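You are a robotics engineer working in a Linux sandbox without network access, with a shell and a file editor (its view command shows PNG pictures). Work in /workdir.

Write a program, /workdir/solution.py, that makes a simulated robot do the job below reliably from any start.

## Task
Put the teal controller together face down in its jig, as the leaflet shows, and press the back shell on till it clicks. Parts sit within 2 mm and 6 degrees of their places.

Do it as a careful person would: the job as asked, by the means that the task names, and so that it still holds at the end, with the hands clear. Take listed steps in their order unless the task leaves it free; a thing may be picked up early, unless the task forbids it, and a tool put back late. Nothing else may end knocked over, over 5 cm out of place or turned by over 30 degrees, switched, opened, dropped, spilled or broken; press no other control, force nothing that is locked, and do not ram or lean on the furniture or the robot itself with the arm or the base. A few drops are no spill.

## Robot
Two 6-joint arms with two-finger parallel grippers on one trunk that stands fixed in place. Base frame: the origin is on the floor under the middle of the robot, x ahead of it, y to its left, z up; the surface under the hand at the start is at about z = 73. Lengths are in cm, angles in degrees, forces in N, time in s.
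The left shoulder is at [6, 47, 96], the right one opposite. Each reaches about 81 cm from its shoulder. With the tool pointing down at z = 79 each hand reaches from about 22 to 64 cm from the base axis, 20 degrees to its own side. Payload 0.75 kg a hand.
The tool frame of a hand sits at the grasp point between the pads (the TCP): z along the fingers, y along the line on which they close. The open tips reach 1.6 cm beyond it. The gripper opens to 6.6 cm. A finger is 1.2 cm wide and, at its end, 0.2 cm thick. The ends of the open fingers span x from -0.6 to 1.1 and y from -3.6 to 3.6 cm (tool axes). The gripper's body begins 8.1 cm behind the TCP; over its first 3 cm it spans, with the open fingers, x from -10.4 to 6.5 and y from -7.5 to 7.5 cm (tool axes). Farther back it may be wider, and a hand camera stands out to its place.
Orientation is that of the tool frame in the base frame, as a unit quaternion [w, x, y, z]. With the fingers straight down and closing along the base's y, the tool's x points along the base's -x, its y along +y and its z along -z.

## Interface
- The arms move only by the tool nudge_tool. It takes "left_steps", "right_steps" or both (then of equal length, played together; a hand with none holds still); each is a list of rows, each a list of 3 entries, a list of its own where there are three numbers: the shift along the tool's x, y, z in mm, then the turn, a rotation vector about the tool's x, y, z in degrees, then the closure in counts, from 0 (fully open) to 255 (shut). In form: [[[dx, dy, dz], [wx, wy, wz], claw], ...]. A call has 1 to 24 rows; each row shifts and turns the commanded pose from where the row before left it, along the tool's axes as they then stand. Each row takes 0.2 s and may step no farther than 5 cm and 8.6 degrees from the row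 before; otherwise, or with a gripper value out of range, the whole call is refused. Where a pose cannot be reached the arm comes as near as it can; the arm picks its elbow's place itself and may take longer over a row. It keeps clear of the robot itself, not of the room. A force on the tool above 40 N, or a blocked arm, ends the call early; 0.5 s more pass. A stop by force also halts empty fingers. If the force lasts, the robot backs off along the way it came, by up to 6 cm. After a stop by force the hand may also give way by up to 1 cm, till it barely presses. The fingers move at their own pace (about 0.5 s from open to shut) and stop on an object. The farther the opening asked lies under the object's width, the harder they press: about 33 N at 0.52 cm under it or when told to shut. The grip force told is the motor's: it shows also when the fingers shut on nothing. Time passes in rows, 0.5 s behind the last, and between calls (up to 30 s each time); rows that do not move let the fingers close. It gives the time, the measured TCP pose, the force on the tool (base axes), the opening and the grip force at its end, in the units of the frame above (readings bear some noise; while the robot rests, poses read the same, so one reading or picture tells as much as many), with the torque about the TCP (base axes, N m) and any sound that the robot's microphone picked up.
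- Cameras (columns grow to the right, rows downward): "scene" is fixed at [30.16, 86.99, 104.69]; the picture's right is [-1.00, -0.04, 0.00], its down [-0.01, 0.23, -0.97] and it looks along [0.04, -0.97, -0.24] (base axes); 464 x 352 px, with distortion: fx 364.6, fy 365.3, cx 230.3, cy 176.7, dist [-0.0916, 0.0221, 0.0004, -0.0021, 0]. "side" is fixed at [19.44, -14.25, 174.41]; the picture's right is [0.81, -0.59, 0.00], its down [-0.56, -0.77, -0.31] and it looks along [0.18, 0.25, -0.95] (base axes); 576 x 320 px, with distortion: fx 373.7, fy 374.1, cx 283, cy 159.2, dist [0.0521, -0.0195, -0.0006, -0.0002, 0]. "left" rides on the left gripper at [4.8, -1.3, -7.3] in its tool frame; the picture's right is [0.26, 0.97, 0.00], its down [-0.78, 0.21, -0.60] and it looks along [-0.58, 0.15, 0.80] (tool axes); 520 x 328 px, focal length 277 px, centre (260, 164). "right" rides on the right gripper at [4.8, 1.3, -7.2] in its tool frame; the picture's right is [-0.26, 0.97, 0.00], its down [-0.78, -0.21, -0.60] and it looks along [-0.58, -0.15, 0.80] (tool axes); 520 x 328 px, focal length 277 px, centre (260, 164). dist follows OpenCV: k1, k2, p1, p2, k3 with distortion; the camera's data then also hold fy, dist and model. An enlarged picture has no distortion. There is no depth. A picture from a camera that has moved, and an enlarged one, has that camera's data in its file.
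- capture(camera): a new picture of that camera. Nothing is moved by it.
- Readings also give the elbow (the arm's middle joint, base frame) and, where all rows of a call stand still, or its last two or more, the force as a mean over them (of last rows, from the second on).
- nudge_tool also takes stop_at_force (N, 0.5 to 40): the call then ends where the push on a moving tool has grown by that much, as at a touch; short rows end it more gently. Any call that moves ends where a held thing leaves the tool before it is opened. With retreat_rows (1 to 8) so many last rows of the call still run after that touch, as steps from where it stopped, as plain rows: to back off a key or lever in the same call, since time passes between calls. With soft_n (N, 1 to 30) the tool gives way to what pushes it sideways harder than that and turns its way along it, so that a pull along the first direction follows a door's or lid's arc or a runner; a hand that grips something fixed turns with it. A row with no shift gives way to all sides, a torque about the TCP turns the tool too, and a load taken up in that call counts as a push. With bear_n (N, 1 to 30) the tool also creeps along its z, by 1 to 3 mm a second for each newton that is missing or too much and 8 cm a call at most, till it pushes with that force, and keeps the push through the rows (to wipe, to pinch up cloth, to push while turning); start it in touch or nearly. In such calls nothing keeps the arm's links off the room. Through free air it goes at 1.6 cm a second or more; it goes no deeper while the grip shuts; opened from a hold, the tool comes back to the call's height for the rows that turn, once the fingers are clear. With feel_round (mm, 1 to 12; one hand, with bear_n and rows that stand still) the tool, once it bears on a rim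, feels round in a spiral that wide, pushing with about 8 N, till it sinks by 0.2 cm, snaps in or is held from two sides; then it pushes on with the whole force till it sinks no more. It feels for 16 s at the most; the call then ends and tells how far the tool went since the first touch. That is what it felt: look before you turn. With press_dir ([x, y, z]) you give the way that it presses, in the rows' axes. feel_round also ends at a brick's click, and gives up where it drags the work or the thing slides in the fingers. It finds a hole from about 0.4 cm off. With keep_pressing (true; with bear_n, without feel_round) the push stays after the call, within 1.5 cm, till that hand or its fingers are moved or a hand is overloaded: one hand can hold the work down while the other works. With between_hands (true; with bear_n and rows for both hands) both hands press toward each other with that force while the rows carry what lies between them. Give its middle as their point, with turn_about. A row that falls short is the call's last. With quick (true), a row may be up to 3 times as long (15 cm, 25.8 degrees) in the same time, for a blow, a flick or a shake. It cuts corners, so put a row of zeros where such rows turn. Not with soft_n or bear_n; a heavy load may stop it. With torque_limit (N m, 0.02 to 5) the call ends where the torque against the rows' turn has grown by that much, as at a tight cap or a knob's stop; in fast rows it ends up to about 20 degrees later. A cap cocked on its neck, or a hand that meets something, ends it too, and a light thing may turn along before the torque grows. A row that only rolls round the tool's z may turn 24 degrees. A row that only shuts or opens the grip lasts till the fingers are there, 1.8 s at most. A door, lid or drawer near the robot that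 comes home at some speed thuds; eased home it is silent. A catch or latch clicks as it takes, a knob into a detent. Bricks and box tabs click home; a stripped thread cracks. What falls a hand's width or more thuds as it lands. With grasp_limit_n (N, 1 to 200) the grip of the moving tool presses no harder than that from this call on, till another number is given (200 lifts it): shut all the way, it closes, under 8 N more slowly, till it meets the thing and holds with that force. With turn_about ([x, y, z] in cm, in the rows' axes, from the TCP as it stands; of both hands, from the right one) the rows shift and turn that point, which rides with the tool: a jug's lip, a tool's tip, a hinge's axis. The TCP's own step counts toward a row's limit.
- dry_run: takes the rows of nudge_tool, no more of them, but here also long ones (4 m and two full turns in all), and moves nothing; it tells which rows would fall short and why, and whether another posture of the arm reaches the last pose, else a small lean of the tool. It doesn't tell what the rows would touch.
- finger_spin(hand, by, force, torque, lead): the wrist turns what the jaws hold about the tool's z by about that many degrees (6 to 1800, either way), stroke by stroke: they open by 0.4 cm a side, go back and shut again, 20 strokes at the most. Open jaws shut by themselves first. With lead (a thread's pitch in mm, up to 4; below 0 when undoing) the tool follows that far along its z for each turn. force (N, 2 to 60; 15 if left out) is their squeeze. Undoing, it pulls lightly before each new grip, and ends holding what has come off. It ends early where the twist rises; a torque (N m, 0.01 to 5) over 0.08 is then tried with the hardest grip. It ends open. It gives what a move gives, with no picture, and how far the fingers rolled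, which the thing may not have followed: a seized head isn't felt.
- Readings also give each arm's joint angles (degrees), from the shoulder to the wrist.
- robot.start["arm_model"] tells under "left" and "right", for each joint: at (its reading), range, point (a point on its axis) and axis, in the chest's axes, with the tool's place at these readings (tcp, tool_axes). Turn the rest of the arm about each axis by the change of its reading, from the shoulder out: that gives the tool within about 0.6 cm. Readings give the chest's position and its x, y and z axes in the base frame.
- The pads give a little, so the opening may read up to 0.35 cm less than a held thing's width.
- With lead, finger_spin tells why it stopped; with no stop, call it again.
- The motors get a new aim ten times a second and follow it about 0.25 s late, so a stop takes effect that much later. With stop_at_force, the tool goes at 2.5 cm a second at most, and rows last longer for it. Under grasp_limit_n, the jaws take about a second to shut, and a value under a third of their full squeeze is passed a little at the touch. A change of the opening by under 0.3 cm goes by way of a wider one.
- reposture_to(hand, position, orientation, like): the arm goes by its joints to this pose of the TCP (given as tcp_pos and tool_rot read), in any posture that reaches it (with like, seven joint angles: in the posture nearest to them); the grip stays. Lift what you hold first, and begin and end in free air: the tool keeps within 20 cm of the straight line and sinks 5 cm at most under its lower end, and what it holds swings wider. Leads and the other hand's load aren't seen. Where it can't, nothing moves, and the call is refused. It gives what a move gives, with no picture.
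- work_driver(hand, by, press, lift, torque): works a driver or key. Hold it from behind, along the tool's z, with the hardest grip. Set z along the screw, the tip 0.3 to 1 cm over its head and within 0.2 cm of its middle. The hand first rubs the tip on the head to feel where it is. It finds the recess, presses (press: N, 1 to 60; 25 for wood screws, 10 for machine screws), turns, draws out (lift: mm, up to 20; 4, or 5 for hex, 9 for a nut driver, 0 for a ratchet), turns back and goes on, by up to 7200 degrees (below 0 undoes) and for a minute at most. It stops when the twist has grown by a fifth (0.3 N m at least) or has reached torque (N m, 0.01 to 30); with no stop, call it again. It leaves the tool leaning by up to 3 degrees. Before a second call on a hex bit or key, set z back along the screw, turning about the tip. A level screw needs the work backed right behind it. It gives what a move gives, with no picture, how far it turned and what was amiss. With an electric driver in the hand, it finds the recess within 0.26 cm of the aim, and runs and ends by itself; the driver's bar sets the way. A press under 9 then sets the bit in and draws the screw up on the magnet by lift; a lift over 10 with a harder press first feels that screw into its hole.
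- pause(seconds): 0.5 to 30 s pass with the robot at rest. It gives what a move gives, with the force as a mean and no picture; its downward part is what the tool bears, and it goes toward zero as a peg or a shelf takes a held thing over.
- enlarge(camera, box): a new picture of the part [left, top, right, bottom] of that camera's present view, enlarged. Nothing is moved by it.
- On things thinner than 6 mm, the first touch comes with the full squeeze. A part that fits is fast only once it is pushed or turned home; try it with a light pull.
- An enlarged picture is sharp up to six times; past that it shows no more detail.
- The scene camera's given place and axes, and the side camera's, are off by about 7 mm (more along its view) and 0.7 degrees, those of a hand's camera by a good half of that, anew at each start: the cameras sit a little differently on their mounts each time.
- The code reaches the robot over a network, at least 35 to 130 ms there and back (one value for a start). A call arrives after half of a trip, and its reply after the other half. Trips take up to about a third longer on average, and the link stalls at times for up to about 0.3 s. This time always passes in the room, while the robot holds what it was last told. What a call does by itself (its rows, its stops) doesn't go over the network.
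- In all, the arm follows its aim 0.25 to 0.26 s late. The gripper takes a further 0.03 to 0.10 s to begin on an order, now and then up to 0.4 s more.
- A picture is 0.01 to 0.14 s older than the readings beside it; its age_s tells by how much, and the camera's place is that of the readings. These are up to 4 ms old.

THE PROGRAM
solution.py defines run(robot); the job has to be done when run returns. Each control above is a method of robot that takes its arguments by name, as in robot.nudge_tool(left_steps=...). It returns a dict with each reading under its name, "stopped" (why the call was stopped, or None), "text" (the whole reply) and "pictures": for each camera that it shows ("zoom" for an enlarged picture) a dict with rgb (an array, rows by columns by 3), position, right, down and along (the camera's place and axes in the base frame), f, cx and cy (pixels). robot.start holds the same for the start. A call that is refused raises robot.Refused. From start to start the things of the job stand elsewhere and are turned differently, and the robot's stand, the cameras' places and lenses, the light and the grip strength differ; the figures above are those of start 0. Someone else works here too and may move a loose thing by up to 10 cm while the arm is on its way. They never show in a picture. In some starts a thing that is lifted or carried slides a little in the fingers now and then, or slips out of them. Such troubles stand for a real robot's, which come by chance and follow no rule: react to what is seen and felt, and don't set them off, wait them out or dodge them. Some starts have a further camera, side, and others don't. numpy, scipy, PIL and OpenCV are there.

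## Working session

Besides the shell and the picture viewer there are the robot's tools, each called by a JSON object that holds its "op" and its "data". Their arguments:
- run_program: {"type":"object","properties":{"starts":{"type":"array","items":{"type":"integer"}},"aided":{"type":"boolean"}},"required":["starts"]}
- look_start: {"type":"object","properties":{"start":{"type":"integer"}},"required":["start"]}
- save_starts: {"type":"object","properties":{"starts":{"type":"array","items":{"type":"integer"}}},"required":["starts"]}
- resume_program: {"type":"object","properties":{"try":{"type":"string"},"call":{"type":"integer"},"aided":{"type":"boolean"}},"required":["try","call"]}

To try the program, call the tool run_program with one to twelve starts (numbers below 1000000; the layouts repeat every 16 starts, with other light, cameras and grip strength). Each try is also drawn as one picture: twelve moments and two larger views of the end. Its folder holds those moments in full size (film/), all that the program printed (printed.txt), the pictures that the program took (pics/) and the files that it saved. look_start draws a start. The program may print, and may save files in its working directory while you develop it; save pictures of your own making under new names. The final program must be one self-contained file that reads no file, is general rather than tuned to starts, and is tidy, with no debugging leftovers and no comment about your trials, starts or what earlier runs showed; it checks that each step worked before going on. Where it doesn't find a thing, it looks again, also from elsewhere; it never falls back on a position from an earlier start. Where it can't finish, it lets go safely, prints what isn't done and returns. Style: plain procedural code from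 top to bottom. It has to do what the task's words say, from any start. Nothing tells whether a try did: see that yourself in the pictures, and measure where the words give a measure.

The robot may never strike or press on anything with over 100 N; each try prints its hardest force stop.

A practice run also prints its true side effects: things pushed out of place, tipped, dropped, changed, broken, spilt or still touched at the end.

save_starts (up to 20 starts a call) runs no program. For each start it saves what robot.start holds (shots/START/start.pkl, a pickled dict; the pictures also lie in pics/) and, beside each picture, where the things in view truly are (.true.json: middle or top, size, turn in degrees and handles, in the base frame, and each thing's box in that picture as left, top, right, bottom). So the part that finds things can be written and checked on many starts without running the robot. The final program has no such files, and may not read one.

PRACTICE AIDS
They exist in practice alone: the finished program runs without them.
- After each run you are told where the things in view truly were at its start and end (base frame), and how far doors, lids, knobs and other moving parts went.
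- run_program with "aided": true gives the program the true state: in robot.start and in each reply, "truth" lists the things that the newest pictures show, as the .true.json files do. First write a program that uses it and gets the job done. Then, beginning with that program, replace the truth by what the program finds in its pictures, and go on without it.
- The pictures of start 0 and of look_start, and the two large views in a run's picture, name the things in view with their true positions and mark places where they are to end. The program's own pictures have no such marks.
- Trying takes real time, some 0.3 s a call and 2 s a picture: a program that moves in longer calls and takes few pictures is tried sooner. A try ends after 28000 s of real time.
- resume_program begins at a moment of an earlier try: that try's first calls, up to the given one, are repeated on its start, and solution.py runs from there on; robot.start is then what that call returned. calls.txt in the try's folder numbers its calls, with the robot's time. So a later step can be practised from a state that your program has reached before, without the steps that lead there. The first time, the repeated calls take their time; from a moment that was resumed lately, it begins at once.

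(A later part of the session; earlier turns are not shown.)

```bash
cd /workdir && cat src/c_vision.py
```

```text
# ---------------------------------------------------------------- seeing

WIDTH, HEIGHT = 520, 328
HUES = {"teal": (172, 20), "green": (130, 28), "orange": (21, 11), "yellow": (46, 11), "amber": (40, 14), "purple": (282, 35),
        "wood": (33, 18)}
COLOURS = list(HUES) + ["white", "dark"]


def nominal_mount(hand):
    s = -1 if hand == "left" else 1
    right, along = np.array([-.256 * s, .96668, 0]), np.array([-.5768, -.15275 * s, .80248])
    M = pose((4.835, 1.279 * s, -7.259))
    M[:3, :3] = np.c_[right, np.cross(along, right), along]
    return M


def mount(hand):
    return nominal_mount(hand) @ pose(ARM[hand]["cal"][12:15], ARM[hand]["cal"][15:])


def camera(view):
    return tool_at(view["hand"], view["q"]) @ mount(view["hand"])


def pixels(view, C):
    """Picture positions of points in the camera's frame."""
    return view["centre"] + view["f"] * C[..., :2] / np.maximum(C[..., 2:], .5)


def wide_view(hand):
    return dict(hand=hand, f=ARM[hand]["focal"], centre=np.array([WIDTH, HEIGHT]) / 2, q=ARM[hand]["q"])


def unhidden(view):
    """Mask of the picture's parts that the fingers leave free."""
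    mask = np.ones((HEIGHT, WIDTH), np.uint8)
    to_camera = inv(mount(view["hand"]))
    for side in (1, -1):
        finger = np.vstack([finger_section(z, view["opening"], side) for z in (1.6, -5.5)])
        y = view["opening"] / 2
        root = [[x, side * (y + dy), z] for x, z in ((2.25, -3.6), (3.1, -5.9), (-2, -5.9)) for dy in (.5, 4)]
        for solid in (finger, root):
            hull = cv2.convexHull(np.clip(pixels(view, apply(to_camera, solid)), -2e4, 2e4).astype(np.int32))
            cv2.fillConvexPoly(mask, hull, 0)
    margin = int(3 + view["f"] * .004)
    return cv2.erode(mask, np.ones((2 * margin + 1,) * 2), borderValue=0)


def snap(robot, hand, points=None, margin=12):
    """A picture of the hand's camera, enlarged around the given points of the room if there are any."""
    arm = ARM[hand]
    zoom = 1
    if points is not None:
        wide = wide_view(hand)
        u = np.clip(pixels(wide, apply(inv(camera(wide)), points)), 0, (WIDTH, HEIGHT))
        zoom = np.clip(min((WIDTH, HEIGHT) / (np.ptp(u, axis=0) + 2 * margin)), 1, 6)
        half = np.array([WIDTH, HEIGHT]) / zoom / 2
        middle = np.clip((u.min(0) + u.max(0)) / 2, half, (WIDTH, HEIGHT) - half)
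    if zoom > 1.1:
        picture = robot.enlarge(camera=hand, box=[round(v) for v in np.r_[middle - half, middle + half]])["pictures"]["zoom"]
    else:
        picture = robot.capture(camera=hand)["pictures"][hand]
    # The picture's own place is a fresher reading of the joints, but lies a steady bit off the tool's.
    T = pose(picture["position"])
    T[:3, :3] = np.c_[picture["right"], picture["down"], picture["along"]]
    T = T @ inv(nominal_mount(hand))
    if arm["fresh"]:
        arm["shifts"].append(T[:3, 3] - chain(hand, arm["q"])[0][:3, 3])
    T[:3, 3] -= np.median(arm["shifts"], 0)
    arm["q"], arm["fresh"] = joints_for(hand, base_error(hand, arm["cal"]) @ T) + arm["cal"][:6], False
    view = dict(hand=hand, q=arm["q"].copy(), opening=arm["opening"], f=picture["f"],
                centre=np.array([picture["cx"], picture["cy"]]), image=np.array(picture["rgb"], np.float32))
    view["free"] = unhidden(view)
    return view


def hide_load(view):
    """Takes what the hand holds out of the view's free part."""
    arm = ARM[view["hand"]]
    u = pixels(view, apply(inv(mount(view["hand"])) @ arm["held"], MODEL[arm["load"]]["skin"]))
    hull = cv2.convexHull(np.clip(u, -2e4, 2e4).astype(np.int32))
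    cv2.fillConvexPoly(view["free"], hull, 0)
    cv2.polylines(view["free"], [hull], True, 0, int(4 + view["f"] * .025))


def blocked(m, P, eye):
    """Which of the points P the thing m hides from the eye, both in its own frame."""
    ray = (eye - P) / norm(eye - P, axis=1)[:, None] + 1e-9
    ends = np.stack([(m["size"] * [-1, -1, 0] - P) / ray, (m["size"] - P) / ray])
    near, far = np.maximum(ends.min(0).max(1), .05), ends.max(0).min(1)
    hit = np.flatnonzero(far > near)
    t = near[hit, None] + np.minimum(far - near, 5)[hit, None] * np.linspace(0, 1, 50)
    Q = P[hit, None] + ray[hit, None] * t[..., None]
    j, i = np.moveaxis(((Q[..., :2] + m["size"][:2] + .1) * CELLS).astype(int), -1, 0)
    out = np.zeros(len(P), bool)
    out[hit] = ((Q[..., 2] < m["high"][i, j] - .01) & (Q[..., 2] > m["low"][i, j] + .01)).any(1)
    return out


def edge_points(m, eye, step):
    """Points on the edges that show from the eye, and the edges' directions, in the thing's frame."""
    edges = m["edges"]
    for r, z0, z1 in m["drums"]:
        a = np.arctan2(eye[1], eye[0]) + np.array([1, -1]) * np.arccos(min(1, r / (norm(eye[:2]) + 1e-9)))
        edges = np.r_[edges, posts(r * np.c_[np.cos(a), np.sin(a)], z0, z1)]
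    span = edges[:, 1] - edges[:, 0]
    length = norm(span, axis=1)
    way = span / (length[:, None] + 1e-9)
    along = np.arange(step / 2, length.sum(), step)
    k = np.searchsorted(length.cumsum(), along)
    P, way = edges[k, 1] - way[k] * (length.cumsum()[k] - along)[:, None], way[k]
    ray = (eye - P) / norm(eye - P, axis=1)[:, None]
    shows = abs((ray * way).sum(1)) < .97
    if "high" in m:
        shows &= ~blocked(m, P, eye)
    return P[shows], way[shows]


def in_sight(view, C, covers):
    """Which points of the camera's frame are in the picture and hidden neither by fingers nor by covers."""
    u = np.clip(pixels(view, C), 0, (WIDTH - 1, HEIGHT - 1)).astype(int)
    good = (view["free"][u[:, 1], u[:, 0]] > 0) & (C[:, 2] > 1)
    for name, T in covers:
        good &= ~blocked(MODEL[name], apply(inv(T), C), inv(T)[:3, 3])
    return good


def edges_across(image, u, normal, reach):
    """Offsets and strengths (0 to 1) of the sharp edges met along each normal."""
    steps = np.arange(-reach - 4, reach + 5)
    line = 0
    for aside in (-1.5, 0, 1.5):
        q = (u[:, None] + normal[:, None] * steps[:, None] + aside * normal[:, None, ::-1] * [1, -1] - .5).astype(np.float32)
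        line = line + cv2.remap(image, q[..., 0], q[..., 1], cv2.INTER_LINEAR, borderMode=cv2.BORDER_REPLICATE) / 3
    slope, drift = (line[:, 5:-3] - line[:, 3:-5]) / 2, (line[:, 8:] - line[:, :-8]) / 8
    size = norm(slope, axis=2)
    sharp = (norm(slope - drift, axis=2) / ((line[:, 5:-3] + line[:, 3:-5]).mean(2) / 2 + 20))[:, 1:-1]
    before, here, after = size[:, :-2], size[:, 1:-1], size[:, 2:]
    peak = (here >= before) & (here > after)
    fine = .5 * (before - after) / np.minimum(before - 2 * here + after, -1e-6)
    return steps[5:-5] + peak * fine, peak * sharp ** 2 / (sharp ** 2 + .05 ** 2)


def fit(view, m, T0, slack, doubt, covers=()):
    """Lays the model's edges on the picture's, beginning at the pose T0 in the camera's frame.

    slack: how far T0 may be off (cm, degrees, own axes); doubt: the same in the picture (cm).
    Returns the pose, the share of its edges that were seen, the share in sight and the fit's information.
    """
    T, scale = T0, view["f"] / norm(T0[:3, 3])
    prior = 1 / np.array(slack, float) ** 2
    widths = np.geomspace(max(1.5, min(doubt * scale, 14)), 1, 5)
    for n, width in enumerate(np.r_[np.repeat(widths, 2), 1]):
        if n % 4 == 0:
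            P, way = edge_points(m, inv(T)[:3, 3], max(3.5 / scale, norm(np.diff(m["edges"], axis=1), axis=2).sum() / 700))
            good = in_sight(view, apply(T, P), covers)
            if good.sum() < 12:
                return T0, 0, 0, np.zeros((6, 6))
            P, way = P[good], way[good]
        C = apply(T, P)
        u = pixels(view, C)
        normal = (pixels(view, apply(T, P + way * .01)) - u)[:, ::-1] * [1, -1]
        normal /= norm(normal, axis=1)[:, None] + 1e-9
        offsets, strengths = edges_across(view["image"], u, normal, int(3 * width) + 3)
        pull = strengths * np.exp(-.5 * (offsets / width) ** 2)
        total = pull.sum(1)
        weight = total / (total + .15)
        row = (np.c_[normal, -(normal * C[:, :2]).sum(1) / C[:, 2]] * view["f"] / C[:, 2:]) @ T[:3, :3]
        J = np.c_[row, np.cross(P, row) * RAD]
        JW = J.T * weight / (width ** 2 * max(1, len(P) / 150))
        gradient = JW @ ((pull * offsets).sum(1) / (total + 1e-9)) - prior * twist(inv(T0) @ T)
        step = np.linalg.solve(JW @ J + np.diag(prior), gradient)
        T = T @ pose(step[:3], step[3:])
    return T, weight.mean(), good.mean(), JW @ J


def colour_maps(image):
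    """How much each pixel has of each of COLOURS."""
    hue, saturation, _ = cv2.split(cv2.cvtColor(np.maximum(image, 0) + 4, cv2.COLOR_RGB2HSV))
    strong = np.clip((saturation - .14) / .24, 0, 1)
    maps = [strong * np.exp(-(wrap(hue - middle) / width) ** 2) for middle, width in HUES.values()]
    return maps + [np.log(image.min(2) + 12) / .6, -np.log(image.max(2) + 12) / .6]


def paint_score(m, mean_of):
    """How well the colours suit the model; mean_of(colour, points) averages a colour map."""
    return sum(np.clip(mean_of(colour, inside) - mean_of(colour, outside), -.5, .8) / .8
               for colour, inside, outside in m["paints"]) / len(m["paints"])


def paint_match(view, m, T, covers=()):
    def mean_of(colour, P):
        C = apply(T, P)
        good = in_sight(view, C, covers)
        u = np.clip(pixels(view, C[good] if good.any() else C), 0, (WIDTH - 1, HEIGHT - 1)).astype(int)
        return view["colours"][COLOURS.index(colour)][u[:, 1], u[:, 0]].mean()

    if "colours" not in view:
        view["colours"] = colour_maps(cv2.GaussianBlur(view["image"], (0, 0), 1) * ARM[view["hand"]]["balance"])
    return paint_score(m, mean_of)


def top_view(views, middle, span, cell):
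    """Edge maps (eight directions) and colour maps of the views as seen from above.

    They lie on the level plane through middle and reach span (x, y) from it.
    """
    half = np.ceil(np.array(span) / cell).astype(int)
    corner, level, fine = middle[:2] - (half + .5) * cell, middle[2], 3
    total = np.zeros((8 + len(COLOURS), *(2 * half[::-1] + 1)), np.float32)
    weights = np.zeros_like(total[0])

    def project(view, first, last, fine):
        X, Y = np.meshgrid(*[corner[k] + (np.arange(first[k] * fine, last[k] * fine) + .5) * cell / fine for k in (0, 1)])
        C = apply(inv(camera(view)), np.dstack([X, Y, X * 0 + level]))
        u = (pixels(view, C) - .5).astype(np.float32)
        steep = (camera(view)[2, 3] - level) / norm(C, axis=2)
        return u, (cv2.remap(view["free"], u, None, cv2.INTER_NEAREST) * (C[..., 2] > 1) * (steep > .3)).astype(np.float32), steep

    for view in views:
        _, free, steep = project(view, (0, 0), 2 * half + 1, 1)
        weight = (free * steep ** 10).astype(np.float32)
        j, i, w, h = cv2.boundingRect((weight > weight.max() * (.03 if len(views) > 1 else 0)).astype(np.uint8))
        if w == 0:
            continue
        blur = .4 * view["f"] * cell / fine * steep[free > 0].max() / (camera(view)[2, 3] - level)
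        u, free, _ = project(view, (j, i), (j + w, i + h), fine)
        top = cv2.remap(cv2.GaussianBlur(view["image"], (0, 0), max(blur, .5)) * ARM[view["hand"]]["balance"],
                        u, None, cv2.INTER_LINEAR, borderMode=cv2.BORDER_REPLICATE)
        sharp = cv2.GaussianBlur(top, (0, 0), .7) - .8 * cv2.GaussianBlur(top, (0, 0), 3)
        gx, gy = (cv2.Sobel(sharp, -1, *d) / (8 * (top.mean(2, keepdims=True) + 20)) for d in ((1, 0), (0, 1)))
        xx, yy, xy = (gx * gx).sum(2), (gy * gy).sum(2), (gx * gy).sum(2)
        maps = []
        for a in np.arange(8, dtype=np.float32) * np.pi / 4:
            energy = np.maximum((xx - yy) * np.cos(a) + 2 * xy * np.sin(a) - .4 * (xx + yy), 0)
            maps.append(2 * cv2.dilate(energy / (energy + .025 ** 2) * free, None))
        part = np.s_[..., i:i + h, j:j + w]
        total[part] += [cv2.resize(M, (w, h), interpolation=cv2.INTER_AREA) * weight[part] for M in maps + colour_maps(top)]
        weights[part] += weight[part]
    total /= weights + np.float32(1e-12)
    for k, M in enumerate(total):
        if k < 8:
            M[:] = cv2.GaussianBlur(M, (0, 0), .7) - cv2.GaussianBlur(M, (0, 0), 5)
        elif weights.any():
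            M[weights == 0] = np.median(M[weights > 0])
    eye = camera(views[0])[:3, 3] if len(views) == 1 else np.r_[middle[:2], 900]
    return dict(maps=total, corner=corner, level=level, cell=cell, eye=eye)


def scan(top, m, guesses, reach, taken=(), keep=1):
    """Slides each guessed pose by up to reach (x, y) over a top view. Returns the best (score, pose) pairs.

    taken: (name, pose) of things on whose ground it isn't looked for.
    """
    M, cell, eye = top["maps"], top["cell"], top["eye"]
    steps = np.ceil(np.array(reach) / cell).astype(int)

    def on_plane(Q):
        return (eye + (Q - eye) * (top["level"] - eye[2]) / (Q[:, 2:] - eye[2]))[:, :2]

    def mean_over(channels, Q):
        first = np.clip(((on_plane(Q) - top["corner"]) / cell).astype(int) - steps, 0, M.shape[:0:-1] - 2 * steps - 1)
        return sum(M[k, i:i + 2 * steps[1] + 1, j:j + 2 * steps[0] + 1] for k, (j, i) in zip(channels, first)) / max(len(Q), 1)

    shifts = np.dstack(np.meshgrid(*[np.arange(-s, s + 1) * cell for s in steps]))
    best, which = np.full(shifts.shape[:2], -9.), np.zeros(shifts.shape[:2], int)
    for n, T in enumerate(guesses):
        P, way = edge_points(m, apply(inv(T), eye), max(cell * .7, norm(np.diff(m["edges"], axis=1), axis=2).sum() / 220))
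        d = on_plane(apply(T, P + way * .01)) - on_plane(apply(T, P))
        score = mean_over(np.round(np.arctan2(d[:, 0], -d[:, 1]) / np.pi * 8).astype(int) % 8, apply(T, P))
        score = (1 - m["painted"]) * score + m["painted"] * paint_score(m, lambda c, Q: mean_over([8 + COLOURS.index(c)] * len(Q), apply(T, Q)))
        which[score > best], best = n, np.maximum(score, best)
    for name, T in taken:
        local = apply(inv(T), np.dstack([guesses[0][:2, 3] + shifts, np.full(best.shape, T[2, 3])]))
        best[(abs(local[..., :2]) < MODEL[name]["size"][:2] + .3).all(2)] = -9
    found = []
    for _ in range(keep):
        i, j = np.unravel_index(best.argmax(), best.shape)
        if best[i, j] > 0:
            found.append((best[i, j], pose((*shifts[i, j], 0)) @ guesses[which[i, j]]))
        best[norm(shifts - shifts[i, j], axis=2) < min(m["size"][1], max(reach) / 4 + .2)] = -9
    return found


# ---------------------------------------------------------------- calibration
# Per arm: six joint offsets, the shoulder's offset and the camera's offset on its mount.

CAL_SPREAD = np.array([2.5] * 6 + [.5, .5, 1, .6, .6, .6] + [.3] * 3 + [.6] * 3)
SIGHTINGS = []      # (hand, joint readings, spot or None for the fingers, pose in the camera's frame, information)
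SPOTS = []          # [pose, height it rests at, name] of things while they lay still


def note_sighting(view, spot, T, information):
    floor = np.diag(np.array([.02, .02, .03, .12, .12, .08]) ** 2)
    SIGHTINGS.append((view["hand"], view["q"], spot, T, inv(inv(information + np.eye(6) * 1e-6) + floor)))


def calibrate(rounds=2):
    """Finds the offsets that make all sightings agree, with the things lying level at their heights."""
    first = {hand: 18 * k for k, hand in enumerate(HANDS)}
    for n in range(rounds):
        A, b = np.zeros((36 + 6 * len(SPOTS),) * 2), np.zeros(36 + 6 * len(SPOTS))
        terms = [(first[hand] + np.arange(18), np.eye(18), -ARM[hand]["cal"], np.diag(CAL_SPREAD ** -2.)) for hand in HANDS]
        for k, (T, height, _) in enumerate(SPOTS):
            level = turn_of(T[:3, :3].T @ turn([0, 0, yaw_of(T)]))
            terms.append((36 + 6 * k + np.arange(6), np.eye(6), np.r_[0, 0, height - T[2, 3], level], np.diag([1e-4, 1e-4, 400, 40, 40, 1e-4])))
        for hand, q, spot, T, information in SIGHTINGS:
            cal, J = ARM[hand]["cal"], np.zeros((6, 24))
            J[:, 12:18] = adjoint(inv(T))
            if spot is None:
                miss, spot = twist(inv(mount(hand) @ T)), 0
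            else:
                tool = chain(hand, q + cal[:6])[0]
                seen = tool @ mount(hand) @ T
                J[:, :6] = np.kron(np.eye(2), seen[:3, :3].T) @ jacobian(hand, q + cal[:6], seen[:3, 3])
                J[:, 6:12], J[:, 18:] = adjoint(inv(seen) @ pose(SHOULDER[hand])), -np.eye(6)
                miss = twist(inv(base_error(hand, cal) @ seen) @ SPOTS[spot][0])
            outlier = miss @ information @ miss / (25 * 30 ** max(0, rounds - n - 2))
            columns = np.r_[first[hand] + np.arange(18), 36 + 6 * spot + np.arange(6)][:len(b) - 18]
            terms.append((columns, J[:, :len(columns)], miss, information / (1 + outlier)))
        for columns, J, miss, information in terms:
            A[np.ix_(columns, columns)] += J.T @ information @ J
            b[columns] += J.T @ information @ miss
        step = np.linalg.solve(A, b)
        for hand in HANDS:
            ARM[hand]["cal"] = ARM[hand]["cal"] + step[first[hand]:first[hand] + 18]
        for spot, x in zip(SPOTS, step[36:].reshape(-1, 6)):
            spot[0] = spot[0] @ pose(x[:3], x[3:])
```

```bash
cd /workdir && cat src/d_plan.py
```

```text
# ---------------------------------------------------------------- planning

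PLACE = {}      # pose of each loose thing, as last seen
FITTED = {"jig": np.eye(4)}     # pose on the jig of each part that is in; the jig's model takes them up
ROOM = {}       # the mat's pose, the height map of all that stands fixed and the margin kept from it
ORIGIN, GRID, SPAN = np.array([0., -75]), 10, (1500, 1000)
DOWN = pose(v=(0, 180, 0))
HOVER = 3.5


def grips(width, level, lowest, depth, squeeze, azimuths=(0, 180), spots=((0, 0),), leans=range(-20, 46, 5), best=15, extra=0):
    """Tool poses in a thing's frame that pinch it at the height level, leaning about the closing line.

    depth: how far up the finger it is pinched; lowest: the fingertips stay above that; best: the favoured lean.
    """
    found = []
    for azimuth, (x, y), lean in itertools.product(azimuths, spots, leans):
        up = depth if abs(lean) > 50 else min(depth, (level - lowest - .5 * abs(np.sin(lean * RAD))) / np.cos(lean * RAD))
        T = flat(x, y, level, azimuth) @ DOWN @ pose(v=(0, lean, 0)) @ pose((.07 * up - .35, 0, up - 1.6))
        cost = ((lean - best) / (20 if lean > best else 16)) ** 2 + .3 * (abs(x) + abs(y) > 0) + extra
        found.append(dict(pose=T, width=width, squeeze=squeeze, cost=cost))
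    return found


BUTTON_GRIPS = grips(1.4, 1.125, .3, .25, 25, (0,), leans=range(-50, 51, 5), best=0)
GRIPS = {"jig": grips(1.38, 1.45, .8, .4, 30, spots=[(x, y) for x in (-4.1, 4.1) for y in (-3.5, 3.5)], azimuths=(90, 270))
         + grips(1.38, 1.45, .8, .4, 30, spots=[(-7.6, 0), (7.6, 0)]),
         "front": grips(5.8, .65, .2, .25, 20, spots=((0, 0), (-2, 0), (2, 0))),
         "back": grips(5.8, .55, .15, .25, 20, (0,), ((0, 0), (-2, 0), (2, 0))),
         "sheet": grips(4.4, .08, -.3, .3, 14, spots=((0, 0), (-1.2, 0), (1.2, 0))),
         "board": grips(4.8, .08, -.3, .24, 20, spots=((0, 0), (-1.2, 0), (1.2, 0)))
         + grips(4.1, .4, .18, .2, 25, (90, 270), [(-4, 0)], extra=3) + grips(3.08, .4, .18, .2, 25, (90, 270), [(4.2, 0)], extra=3),
         "battery": grips(2.6, .45, .17, .2, 12) + grips(3.6, .55, .33, .2, 12, (90, 270), extra=1),
         "motor": grips(1.4, .55, .2, .2, 14) + grips(2.6, .65, .35, .2, 14, (90, 270), extra=1),
         "key": grips(2.9, 1.125, .3, .28, 25, range(0, 90, 15), leans=range(-30, 6, 5), best=-3),
         **{colour: BUTTON_GRIPS for colour in RINGS}}

# thing: (what it goes into, its pose there, the height above that at which it enters and at which it is let go)
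SEAT = {"front": ("jig", flat(0, 0, 1.07), .8, .1), "key": ("front", flat(4, 0, -.35), 1.05, .6),
        **{colour: ("front", flat(x, y, -.35), 1.05, .65) for colour, (x, y) in RINGS.items()},
        "sheet": ("front", flat(0, 0, .85), 1.05, .57), "board": ("front", flat(0, 0, 1.2), .7, .42),
        "battery": ("board", flat(-4, 0, .16), .4, .1), "motor": ("board", flat(4.2, 0, .16), .4, .1),
        "back": ("front", flat(0, 0, 1.1), .4, .2)}


def cells_of(P):
    j, i = np.moveaxis(((P[..., :2] - ORIGIN) * GRID).astype(int), -1, 0)
    return np.clip(i, 0, SPAN[0] - 1), np.clip(j, 0, SPAN[1] - 1)


def lay_ground(mat, leaflet=(-60, 60)):
    """The table, the mat, the robot's platform and, as a slope behind the mat between two of its x, the leaflet."""
    X, Y = np.meshgrid(*[ORIGIN[k] + np.arange(SPAN[1 - k]) / GRID for k in (0, 1)])
    x, y, _ = np.moveaxis(apply(inv(mat), np.dstack([X, Y, X])), -1, 0)
    slope = np.clip((y - 16.5) * 1.45, 0, 27) * ((x > leaflet[0]) & (x < leaflet[1]) | (y > 22))
    ground = np.where((abs(x) < 36) & (abs(y) < 16), MAT_TOP, TABLE_TOP + slope)
    ROOM.update(mat=mat, ground=np.where(X < 16, 88, ground).astype(np.float32))


def obstacles(without=None, places=PLACE):
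    """Height maps of all but one thing, widened by 0.1, 0.4 and 1.5 cm."""
    H = ROOM["ground"].copy()
    for name, T in places.items():
        if name not in (without, ARM["left"]["load"], ARM["right"]["load"]):
            P = apply(T, MODEL[name]["skin"])
            np.maximum.at(H, cells_of(P), P[:, 2].astype(np.float32))
    return [cv2.dilate(H, np.ones((n, n))) for n in (3, 9, 31)]


def finger_points(opening):
    mix = np.linspace(0, 1, 4)[:, None, None]
    sections = [finger_section(z, opening, side) for z in (1.6, 1.3, 1, .5, 0, -1, -2, -3.5) for side in (1, -1)]
    return np.vstack([(s[[0, 3]] * mix + s[[1, 2]] * (1 - mix)).reshape(-1, 3) for s in sections])


BODY = np.array([[x, y, z] for x, z in ((6.5, -6.5), (6.5, -9), (2, -5.5), (-2, -5.5), (-4, -8.1), (-7, -9.5), (-10.4, -10.8), (-10.4, -14))
                 for y in np.linspace(-7.5, 7.5, 7)] + list(itertools.product((-4, 4), (-4, 4), (-14, -18, -22))))


def clearance(tools, points, heights):
    """Least height of the tool's points over a height map, for each tool pose."""
    P = points @ np.swapaxes(tools[..., :3, :3], -1, -2) + tools[..., None, :3, 3]
    return (P[..., 2] - heights[cells_of(P)]).min(-1)


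def strain(hand, tools):
    """How awkward the tool poses are for the arm; infinite where it can't take them."""
    q = joints_for(hand, tools)
    margin = np.minimum(q - LOW, HIGH - q)
    cost = (np.maximum(50 - q[..., 2], 0) / 11) ** 2 + (np.maximum(q[..., 2] - 125, 0) / 10) ** 2
    cost += (np.maximum(15 - margin, 0) ** 2).sum(-1) / 100
    return np.where((margin > 3).all(-1), cost, np.inf)


def twins(name, T):
    """The poses in which the thing looks the same as in T."""
    return T[..., None, :, :] @ np.array([flat(0, 0, 0, a) for a in range(0, 360, MODEL[name]["period"] or 15)])


def grip_costs(hand, name, T, choices, maps=None):
    """Cost of having the thing at the pose(s) T in each of the grips, for each of its twins."""
    tools = twins(name, T)[..., None, :, :] @ np.array([g["pose"] for g in choices])
    cost = strain(hand, tools) + strain(hand, raised(tools, HOVER + 1)) / 4
    if maps is not None:
        for width in {g["width"] for g in choices}:
            which = np.isfinite(cost) & [g["width"] == width for g in choices]
            fingers = np.r_[finger_points(width), finger_points(min(width + .6, FULL_OPEN))]
            clear = (clearance(tools[which], fingers, maps[0]) > 0) & (clearance(tools[which], BODY, maps[2]) > .5)
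            cost[which] += (tools[which][:, 2, 1] / .15) ** 2 + np.where(clear, np.clip(-3 * clearance(tools[which], fingers, maps[1]), 0, 1.5), np.inf)
    return cost


def best_move(name, start, goal, maps):
    """The cheapest way of taking the thing from start to goal in one hand: (cost, hand, grip, start's twin)."""
    moves = []
    for hand in HANDS:
        take, give = (grip_costs(hand, name, T, GRIPS[name], maps) for T in (start, goal))
        cost = take + give.min(0) + [g["cost"] for g in GRIPS[name]]
        twin, k = np.unravel_index(cost.argmin(), cost.shape)
        moves.append((cost[twin, k], hand, GRIPS[name][k], twins(name, start)[twin]))
    return min(moves, key=lambda move: move[0])


def resting_places(name, maps):
    """Poses in which the thing could be put down on a free part of the mat."""
    free = cv2.distanceTransform((abs(maps[0] - MAT_TOP) < .05).astype(np.uint8), cv2.DIST_L2, 5) / GRID
    a, b, _ = MODEL[name]["size"]
    spine = at(np.linspace([b - a, 0], [a - b, 0], 5), 0)
    poses = np.array([ROOM["mat"] @ flat(x, y, 0, yaw) for x in np.arange(-32, 33, 2) for y in np.arange(-14, 15, 1)
                      for yaw in range(0, MODEL[name]["period"] or 1, 15)])
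    poses = poses[clearance(poses * [1, 1, 0, 1] * [[1], [1], [0], [1]], spine, -free) > b + .8]
    return poses[::len(poses) // 2500 + 1]


def plan_move(name, goal):
    """The next move toward goal, by way of a resting place if no hand can do it at once.

    Returns (cost, hand, grip, the pose it is taken at, the resting place or None).
    """
    start, maps = PLACE[name], obstacles(name)
    skin = apply(start, MODEL[name]["skin"])
    start = raised(start, max(np.median(ROOM["ground"][cells_of(skin)]) - skin[:, 2].min(), 0))
    plans = [best_move(name, start, goal, maps) + (None,)]
    if plans[0][0] > 6:
        stops, own = resting_places(name, maps), np.array([g["cost"] for g in GRIPS[name]])
        there = [grip_costs(hand, name, stops, GRIPS[name]).min(1) + own for hand in HANDS]
        rough = sum(np.min([(cost + grip_costs(hand, name, T, GRIPS[name], maps).min(0)).min(1)
                            for hand, cost in zip(HANDS, there)], 0) for T in (start, goal))
        for stop in stops[np.argsort(rough + .01 * norm(stops[:, :2, 3] - start[:2, 3], axis=1))[:12]]:
            first, second = best_move(name, start, stop, maps), best_move(name, stop, goal, maps)
            plans.append((first[0] + second[0] + (9 if name in ("sheet", "board") else 4),) + first[1:] + (stop,))
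    return min(plans, key=lambda plan: plan[0])


def seat_in_jig(name):
    """Where the part sits on the jig, or will."""
    return FITTED[name] if name in FITTED else seat_in_jig(SEAT[name][0]) @ SEAT[name][1]


# ---------------------------------------------------------------- moving

def follow(robot, hand, path, pace=3.0, claw=None):
    """Runs along a path of joint readings, each joint commanded ahead by its friction."""
    arm = ARM[hand]
    way = np.tanh(np.diff([arm["q"], *path], axis=0) / .1)
    aims = np.array([arm["q"], *path]) + arm["sag"] + np.r_[way[:1], way] * DRAG
    send(robot, hand, spaced(hand, aims, pace), claw)
    learn_sag(hand, way[-1].round(), .7)


def line(hand, start, end):
    """Joint readings along the straight way between two tool poses, as far as it can be reached."""
    shift, spin = end[:3, 3] - start[:3, 3], turn_of(end[:3, :3] @ start[:3, :3].T)
    count = int(norm(shift) / 2) + 1
    poses = [pose(start[:3, 3] + shift * k / count, spin * k / count) @ pose(v=turn_of(start[:3, :3])) for k in range(1, count + 1)]
    return [q for q in joints_for(hand, np.array(poses)) if q[2] > LOW[2] - 5]


def lift(robot, hand, height, pace=1.0):
    now = tool_at(hand)
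    follow(robot, hand, line(hand, now, raised(now, height)) or [ARM[hand]["q"] - [0, height, 0, 0, 0, 0]], pace)


def hand_points(hand):
    """Points of the fingers, the gripper's body and what it holds, in the tool's frame."""
    points = [finger_points(FULL_OPEN), finger_points(1.4), BODY]
    if ARM[hand]["load"]:
        points.append(apply(ARM[hand]["held"], MODEL[ARM[hand]["load"]]["skin"][::23]))
    return np.vstack(points)


def travel(robot, hand, target, claw=None):
    """Goes to a tool pose in free air, as low as is safe."""
    now, heights = tool_at(hand), obstacles()[2]
    points, ways = hand_points(hand), []
    for rise in (0, 2, 4, 7, 11, 16):
        ends = np.array([raised(now, rise), raised(target, rise)])
        a, b = joints_for(hand, ends)
        if rise == 0 or min(a[2], b[2]) > LOW[2]:
            shares = np.linspace(0, 1, int(abs(b - a).max() / 4) + 2)
            plain = a + shares[:, None] * (b - a)
            tools = np.array([tool_at(hand, q) for q in plain])
            tools[:, 2, 3] = np.interp(shares, (0, 1), ends[:, 2, 3])
            level = joints_for(hand, tools)
            middle = np.where((level > LOW).all(1, keepdims=True) & (level < HIGH).all(1, keepdims=True), level, plain)
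            room = clearance(np.array([tool_at(hand, q) for q in middle]), points, heights).min()
            path = line(hand, now, ends[0]) + list(middle[1:]) + line(hand, ends[1], target) if rise else list(middle[1:])
            ways.append((room, path))
            if room > ROOM["margin"]:
                break
    follow(robot, hand, max(ways, key=lambda way: way[0])[1], 3.0, claw)


def set_fingers(robot, hand, opening, **options):
    send(robot, hand, [ARM[hand]["aim"]], claw_for(opening), **options)


def claw_for(opening):
    return int(np.clip(round(255 * (1 - opening / FULL_OPEN)), 0, 255))


def park(robot, hand):
    spot = flat(28, 40 if hand == "left" else -40, 100) @ DOWN
    if norm(tool_at(hand)[:3, 3] - spot[:3, 3]) > 5:
        travel(robot, hand, spot)


def make_room(robot, hand):
    park(robot, HANDS[hand == "left"])


def viewpoints(hand, point, distances, slants, high=.28):
    """Tool poses from which the point shows clear of the fingers, with their joint readings and their strain.

    high: how far above the picture's middle it shows.
    """
    sight = mount(hand)[:3, :3] @ [0, -high, np.sqrt(1 - high ** 2)]
    upright = pose(v=np.cross(sight, [0, 0, 1]) / norm(sight[:2]) * np.arccos(sight[2]) / RAD) @ pose(-mount(hand)[:3, 3])
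    rolls = np.array([DOWN @ flat(0, 0, 0, roll) @ upright for roll in range(0, 360, 30)])
    eyes = np.array([flat(*point, azimuth) @ pose(v=(0, slant, 0)) @ pose((0, 0, distance))
                     for azimuth in range(0, 360, 24) for slant in slants for distance in distances])
    tools = (eyes[:, None] @ rolls).reshape(-1, 4, 4)
    tools = tools[(strain(hand, tools) < 3) & (tools[:, 2, 2] < -.7)]
    tools = tools[clearance(tools, hand_points(hand), obstacles()[2]) > ROOM["margin"] + 1.5]
    return tools, joints_for(hand, tools), strain(hand, tools)
```

```bash
cd /workdir && cat src/e_find.py
```

```text
# ---------------------------------------------------------------- finding things

STATIONS = ((28, 8, 19), (31, 32, 16), (34, 21, 10), (41, 33, 4), (39, 8, 5), (45, 8, -10), (50, 30, -12))
FIELD = np.array([48, 0, 74.5])
LEAFLET_WIDTH = 42


def corners(name, T, margin=0):
    a, b, height = MODEL[name]["size"]
    return apply(T, np.r_[at(box(0, 0, a + margin, b + margin), 0), at(box(0, 0, a + margin, b + margin), height)])


def centre(name, T):
    return apply(T, [0, 0, MODEL[name]["size"][2] / 2])


def turned(name, T, by=180, step=None):
    """The pose T turned about the upright through the thing's middle, by up to so many degrees either way."""
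    m, c = MODEL[name], centre(name, T)
    by = min(by, (m["period"] if tilt_of(T) % 170 < 10 else 360) / 2)
    angles = np.linspace(-by, by, 2 * int(np.ceil(by / (step or min(15, 30 / m["size"][0])))) + 1)
    return [pose(c, (0, 0, a)) @ pose(-c) @ T for a in angles]


def silhouette(view, T, solids):
    mask = np.zeros((HEIGHT, WIDTH), np.uint8)
    for shape, bottom, top in solids:
        u = pixels(view, apply(T, np.r_[at(shape, bottom), at(shape, top)])) - .5
        cv2.fillConvexPoly(mask, cv2.convexHull(np.round(u * 8).astype(np.int32)), 1, shift=3)
    return mask > 0


def align_cross(view, T):
    """The key's pose T in the camera's frame, turned till its cross covers what is dark under its disc."""
    poses = [T @ flat(0, 0, 0, angle) for angle in np.arange(-45, 45, 2.5)]
    masks = np.array([silhouette(view, G, [(box(0, 0, 1.2, .4), 0, 1.05), (box(0, 0, .4, 1.2), 0, 1.05)]) for G in poses])
    zone = masks.any(0) & ~masks.all(0) & ~silhouette(view, T, [(circle(0, 0, 1.5), 1.05, 1.2)]) & (view["free"] > 0)
    if zone.sum() < 300:
        return T
    light, masks = np.log(view["image"].max(2)[zone] + 12), masks[:, zone]
    return poses[(masks @ (light - light.mean()) / (masks.std(1) + 1e-3)).argmin()]


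def recognise(view, name, hypotheses, reach, covers=()):
    """Looks for the thing in a view. hypotheses: (guessed poses, slack of the fit, handicap).

    Returns what was found, the best first: dicts of quality, pose and the details of the fit.
    """
    m, cam = MODEL[name], camera(view)
    cell = .16 if m["size"][0] > 3 or reach > 4 else .08
    middle = apply(hypotheses[0][0][0], [0, 0, m["face"]])
    top, found = top_view([view], middle, [reach + norm(m["size"]) + 1.5] * 2, cell), []
    for guesses, slack, handicap in hypotheses:
        starts = [T for _, T in scan(top, m, guesses, (reach, reach), keep=1 if handicap else 3)]
        for guess in starts + [guesses[len(guesses) // 2]] * (not handicap):
            T = fit(view, m, inv(cam) @ guess, slack, cell * 1.5, covers)[0]
            if name == "key" and tilt_of(guess) < 45 and slack[5] > 5:
                T = align_cross(view, T)
            T, seen, share, information = fit(view, m, T, slack, .06, covers)
            paint = paint_match(view, m, T, covers)
            quality = seen + .15 * np.clip(paint, 0, .6) - handicap - max(.45 - share, 0)
            found.append(dict(quality=quality, pose=cam @ T, seen=seen, paint=paint, share=share, information=information))
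    return sorted(found, key=lambda f: -f["quality"])


def glance(robot, hand, name, hypotheses, reach, least=.72, points=None):
    """Takes a close picture of where the thing is thought to be. Returns what was found there, or None."""
    guesses = hypotheses[0][0]
    view = snap(robot, hand, corners(name, guesses[len(guesses) // 2], reach * .7) if points is None else points)
    if ARM[hand]["load"] not in (None, name):
        hide_load(view)
    covers = [] if name in ("jig", ARM[hand]["load"]) else [("jig", inv(camera(view)) @ PLACE["jig"])]
    found = recognise(view, name, hypotheses, reach, covers)
    if not found or found[0]["quality"] < least:
        return None
    if name == "white":     # in shadow it is no lighter than the mat, so it is known by its want of colour
        suits = max(paint_match(view, MODEL[colour], inv(camera(view)) @ found[0]["pose"]) for colour in RINGS if colour != name) < .3
    else:
        suits = found[0]["paint"] > 0
    return dict(found[0], view=view) if suits or name == ARM[hand]["load"] else None


def stations(robot, hand):
    """Takes the hand over its half of the table, halting at each station."""
    make_room(robot, hand)
    s = 1 if hand == "left" else -1
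    for x, y, lean in STATIONS:
        travel(robot, hand, flat(x, s * y, 98, -s * 15) @ DOWN @ pose(v=(0, lean, 0)), claw=0)
        yield snap(robot, hand)


def fit_mount(hand, views):
    """Finds how the camera sits from the fingers, which alone stay dark in all views."""
    view = dict(views[0], image=np.max([v["image"] for v in views], 0), free=np.ones((HEIGHT, WIDTH), np.uint8))
    m, slack = fingers_model(np.median([v["opening"] for v in views])), [.5, .5, .5, .5, .5, .5]
    fits = [fit(view, m, pose(shift) @ inv(nominal_mount(hand)), slack, .2)
            for shift in itertools.product((-.6, -.2, .2, .6), (-.6, -.2, .2, .6), (-.4, .4))]
    T, _, _, information = max(fits, key=lambda f: f[1])
    note_sighting(view, None, T, information)


def find_mat(views):
    """Lays the ground from the views and balances their colours on the mat's grey."""
    top = top_view(views, FIELD - [0, 0, 1.2], (38, 66), .4)
    mat = scan(top, MAT, [flat(FIELD[0], 0, MAT_TOP, yaw) for yaw in np.arange(-100, -79, 1.5)], (14, 24))[0][1]
    xs = np.arange(-45, 45, .5)
    j, i = ((apply(mat, [[x, y, 0] for x in xs for y in (19, 20, 21)])[:, :2] - top["corner"]) / top["cell"]).astype(int).T
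    wood = top["maps"][8 + COLOURS.index("wood")]
    wood = wood[np.clip(i, 0, wood.shape[0] - 1), np.clip(j, 0, wood.shape[1] - 1)].reshape(-1, 3).mean(1)
    width = int(LEAFLET_WIDTH / .5)
    first = np.convolve(wood, np.ones(width), "valid").argmin()
    lay_ground(mat, (xs[first] - 2, xs[first + width - 1] + 2))
    P = apply(mat, [[x, y, 0] for x in range(-32, 33, 2) for y in range(-12, 13, 2)])
    for hand in {view["hand"] for view in views}:
        greys = []
        for view in [v for v in views if v["hand"] == hand]:
            C = apply(inv(camera(view)), P)
            j, i = pixels(view, C[in_sight(view, C, ())]).astype(int).T
            greys += list(view["image"][i, j] + 1)
        tint = np.median(greys / np.mean(greys, 1, keepdims=True), 0)
        ARM[hand]["balance"] = (1 / tint).astype(np.float32)


def sight_jig(robot, hand, count=6):
    """Looks at the jig from postures that differ as much as they can, calibrating after each."""
    make_room(robot, hand)
    visited, slack = [], [2, 2, 2, 4, 4, 5]
    for _ in range(count + 3):
        tools, q, cost = viewpoints(hand, centre("jig", PLACE["jig"]), (24, 30, 40, 50), (5, 20, 35, 50))
        far = norm(tools[:, :3, 3] - PLACE["jig"][:3, 3], axis=1)
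        cost = cost + far / 5 + abs((tools[:, :3, 0] @ PLACE["jig"][:3, 0])) * 2 + np.maximum(40 - q[:, 4], 0) / 3
        if visited:
            cost -= np.min([norm((q - v) * [2, 1, 1, 1, 1.5, .4], axis=1) for v in visited], 0) / 12
        else:
            cost += norm(q - ARM[hand]["q"], axis=1) / 40
        travel(robot, hand, tools[cost.argmin()])
        visited.append(ARM[hand]["q"])
        known = sum(s[0] == hand and s[2] is not None for s in SIGHTINGS)
        found = None
        for reach, spin in ((2.5, 8), (12, 90))[known < 1:]:
            found = found or glance(robot, hand, "jig", [(turned("jig", PLACE["jig"], spin), slack, 0)], reach, least=.62)
        if found:
            note_landmark("jig", found)
            calibrate(3)
            PLACE["jig"] = SPOTS[SIGHTINGS[-1][2]][0]
            if known + 1 == count:
                return True
    return False


def note_landmark(name, found):
    """Notes a sighting; the thing gets a new spot if it isn't where it was seen before."""
    view, T = found["view"], found["pose"]
    known = sum(s[0] == view["hand"] and s[2] is not None for s in SIGHTINGS)
    earlier = [k for k, spot in enumerate(SPOTS) if spot[2] == name]
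    if earlier:
        T = min(twins(name, T), key=lambda twin: norm(twist(inv(SPOTS[earlier[-1]][0]) @ twin)))
    if not earlier or norm((T - SPOTS[earlier[-1]][0])[:2, 3]) > max(1.5, 10 / (1 + known)):
        SPOTS.append([T, MAT_TOP + .9 * (name in ("sheet", "board")), name])
        earlier = [len(SPOTS) - 1]
    change = adjoint(inv(found["pose"]) @ T)
    note_sighting(view, earlier[-1], inv(camera(view)) @ T, change.T @ found["information"] @ change)


def survey(robot):
    """Calibrates both arms and finds where everything lies."""
    lay_ground(flat(43, 0, MAT_TOP, -90))
    ROOM["margin"] = 7
    views = []
    for hand in HANDS:
        views += stations(robot, hand)
        fit_mount(hand, views[-len(STATIONS):])
    calibrate()
    find_mat(views)
    guesses = turned("jig", flat(*FIELD[:2], MAT_TOP, -90), step=5)
    PLACE["jig"] = max((f for hand in HANDS for f in scan(top_view([v for v in views if v["hand"] == hand], FIELD, (32, 50), .3),
                                                          MODEL["jig"], guesses, (20, 38))), key=lambda f: f[0])[1]
    if not all([sight_jig(robot, hand) for hand in HANDS[::-1]]):
        return False
    find_mat(views)
    middle = np.r_[ROOM["mat"][:2, 3], FIELD[2]]
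    top, taken = top_view(views, middle, (29, 49), .2), []
    for name, m in MODEL.items():
        guess = flat(*middle[:2], MAT_TOP + .9 * (name in ("sheet", "board")), -90)
        found = scan(top, m, turned(name, guess), (18.5, 38.5), taken)
        if found:
            taken.append((name, found[0][1]))
            PLACE.setdefault(name, found[0][1])
    PLACE["jig"] = min(twins("jig", PLACE["jig"]), key=lambda T: T[1, 0])
    ROOM["margin"] = 1.2
    return True


def is_small(name):
    return MODEL[name]["size"][0] < 3


def levelled(name, T):
    x, y, z = apply(T, [0, 0, MODEL[name]["face"]])
    return flat(x, y, z - MODEL[name]["face"], yaw_of(T))


def ways_to_lie(name, T):
    """Hypotheses for a thing that may lie anyhow with its middle about where it is in T."""
    c, own = centre(name, T), pose((0, 0, -MODEL[name]["size"][2] / 2))
    ways = [(turned(name, pose(c) @ own), [.5, .5, .8, 3, 3, 10], 0)]
    if name in RINGS:
        tips = [(0, tilt, 0) for tilt in (30, 82, 180)]
    elif is_small(name):
        tips = [(25, 0, 0), (0, 25, 0)] + ([(17, 17, 0), (180, 0, 0)] if name == "key" else [(-25, 0, 0), (0, -25, 0)])
    else:
        tips = [(0, 0, 0)]
    for tip, yaw in itertools.product(tips, (0, 90, 180, 270)):
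        ways.append((turned(name, flat(*c, yaw) @ pose(v=tip) @ own, 45), [.5, .5, .8, 15, 15, 15], .03))
    return ways


def examine(robot, hand, name, T, reach=1.5):
    """Looks closely for a loose thing near the pose T and notes how it lies. Returns whether it is there."""
    slack = [.5, .5, .5, 2, 2, 8] if tilt_of(T) < 5 else [.5, .5, .5, 10, 10, 10]
    found = glance(robot, hand, name, [(turned(name, T, 45 if name == "key" else 12), slack, 0)], reach)
    if not found or found["quality"] < .84 and name != "jig":
        found = glance(robot, hand, name, ways_to_lie(name, found["pose"] if found else T), reach, .7) or found
    if found:
        T = levelled(name, found["pose"]) if is_small(name) and tilt_of(found["pose"]) < 7 else found["pose"]
        PLACE[name] = min(twins(name, T), key=lambda twin: norm(twist(inv(PLACE[name]) @ twin)[3:]))
    return bool(found)


def look_aslant(robot, hand, point):
    """Takes the hand to where the point shows from close by and from the side, so that heights can be told."""
    tools, q, cost = viewpoints(hand, point, (20, 24, 30), (35, 45), .15)
    cost = cost + norm((tools @ mount(hand))[:, :3, 3] - point, axis=1) / 4 + norm(q - ARM[hand]["q"], axis=1) / 20
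    travel(robot, hand, tools[cost.argmin()], claw=0)


def look_from_afar(robot, hand, point, avoid=()):
    """Takes the hand to where the point and its surroundings show, away from the eyes in avoid. Returns the view."""
    make_room(robot, hand)
    tools, q, cost = viewpoints(hand, point, (26, 34, 44), (5, 20, 35, 50))
    eyes = (tools @ mount(hand))[:, :3, 3]
    cost = cost + norm(eyes - point, axis=1) / 6 + norm((eyes - point)[:, :2], axis=1) / 8 + norm(q - ARM[hand]["q"], axis=1) / 40
    for eye in avoid:
        cost = cost + np.maximum(16 - norm(eyes - eye, axis=1), 0)
    travel(robot, hand, tools[cost.argmin()], claw=0)
    return snap(robot, hand)


def free_hand_for(point):
    return min(HANDS, key=lambda hand: norm(point - SHOULDER[hand]) + 999 * bool(ARM[hand]["load"]))


def search(robot, name):
    """Looks for a thing that isn't where it was: from two sides nearby, then over the whole table."""
    m, eyes = MODEL[name], []
    for attempt in range(3):
        middle, reach = np.r_[PLACE[name][:2, 3], MAT_TOP + m["face"]], np.array([13, 13])
        hand = free_hand_for(middle)
        if attempt < 2:
            views = [look_from_afar(robot, hand, middle, eyes)]
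            eyes.append(camera(views[0])[:3, 3])
        else:
            views = [view for hand in HANDS if not ARM[hand]["load"] for view in stations(robot, hand)]
            middle[:2], reach = ROOM["mat"][:2, 3], np.array([22, 44])
        top = top_view(views, middle, reach + 10, .16 if attempt < 2 else .2)
        taken = [(other, T) for other, T in PLACE.items() if other not in (name, "jig") and is_small(name) and is_small(other)]
        for _, T in scan(top, m, turned(name, flat(*middle[:2], MAT_TOP)), reach, taken, 3):
            if attempt == 2:
                hand = free_hand_for(T[:3, 3])
                look_from_afar(robot, hand, T[:3, 3])
            if examine(robot, hand, name, T):
                return True
    return False
```

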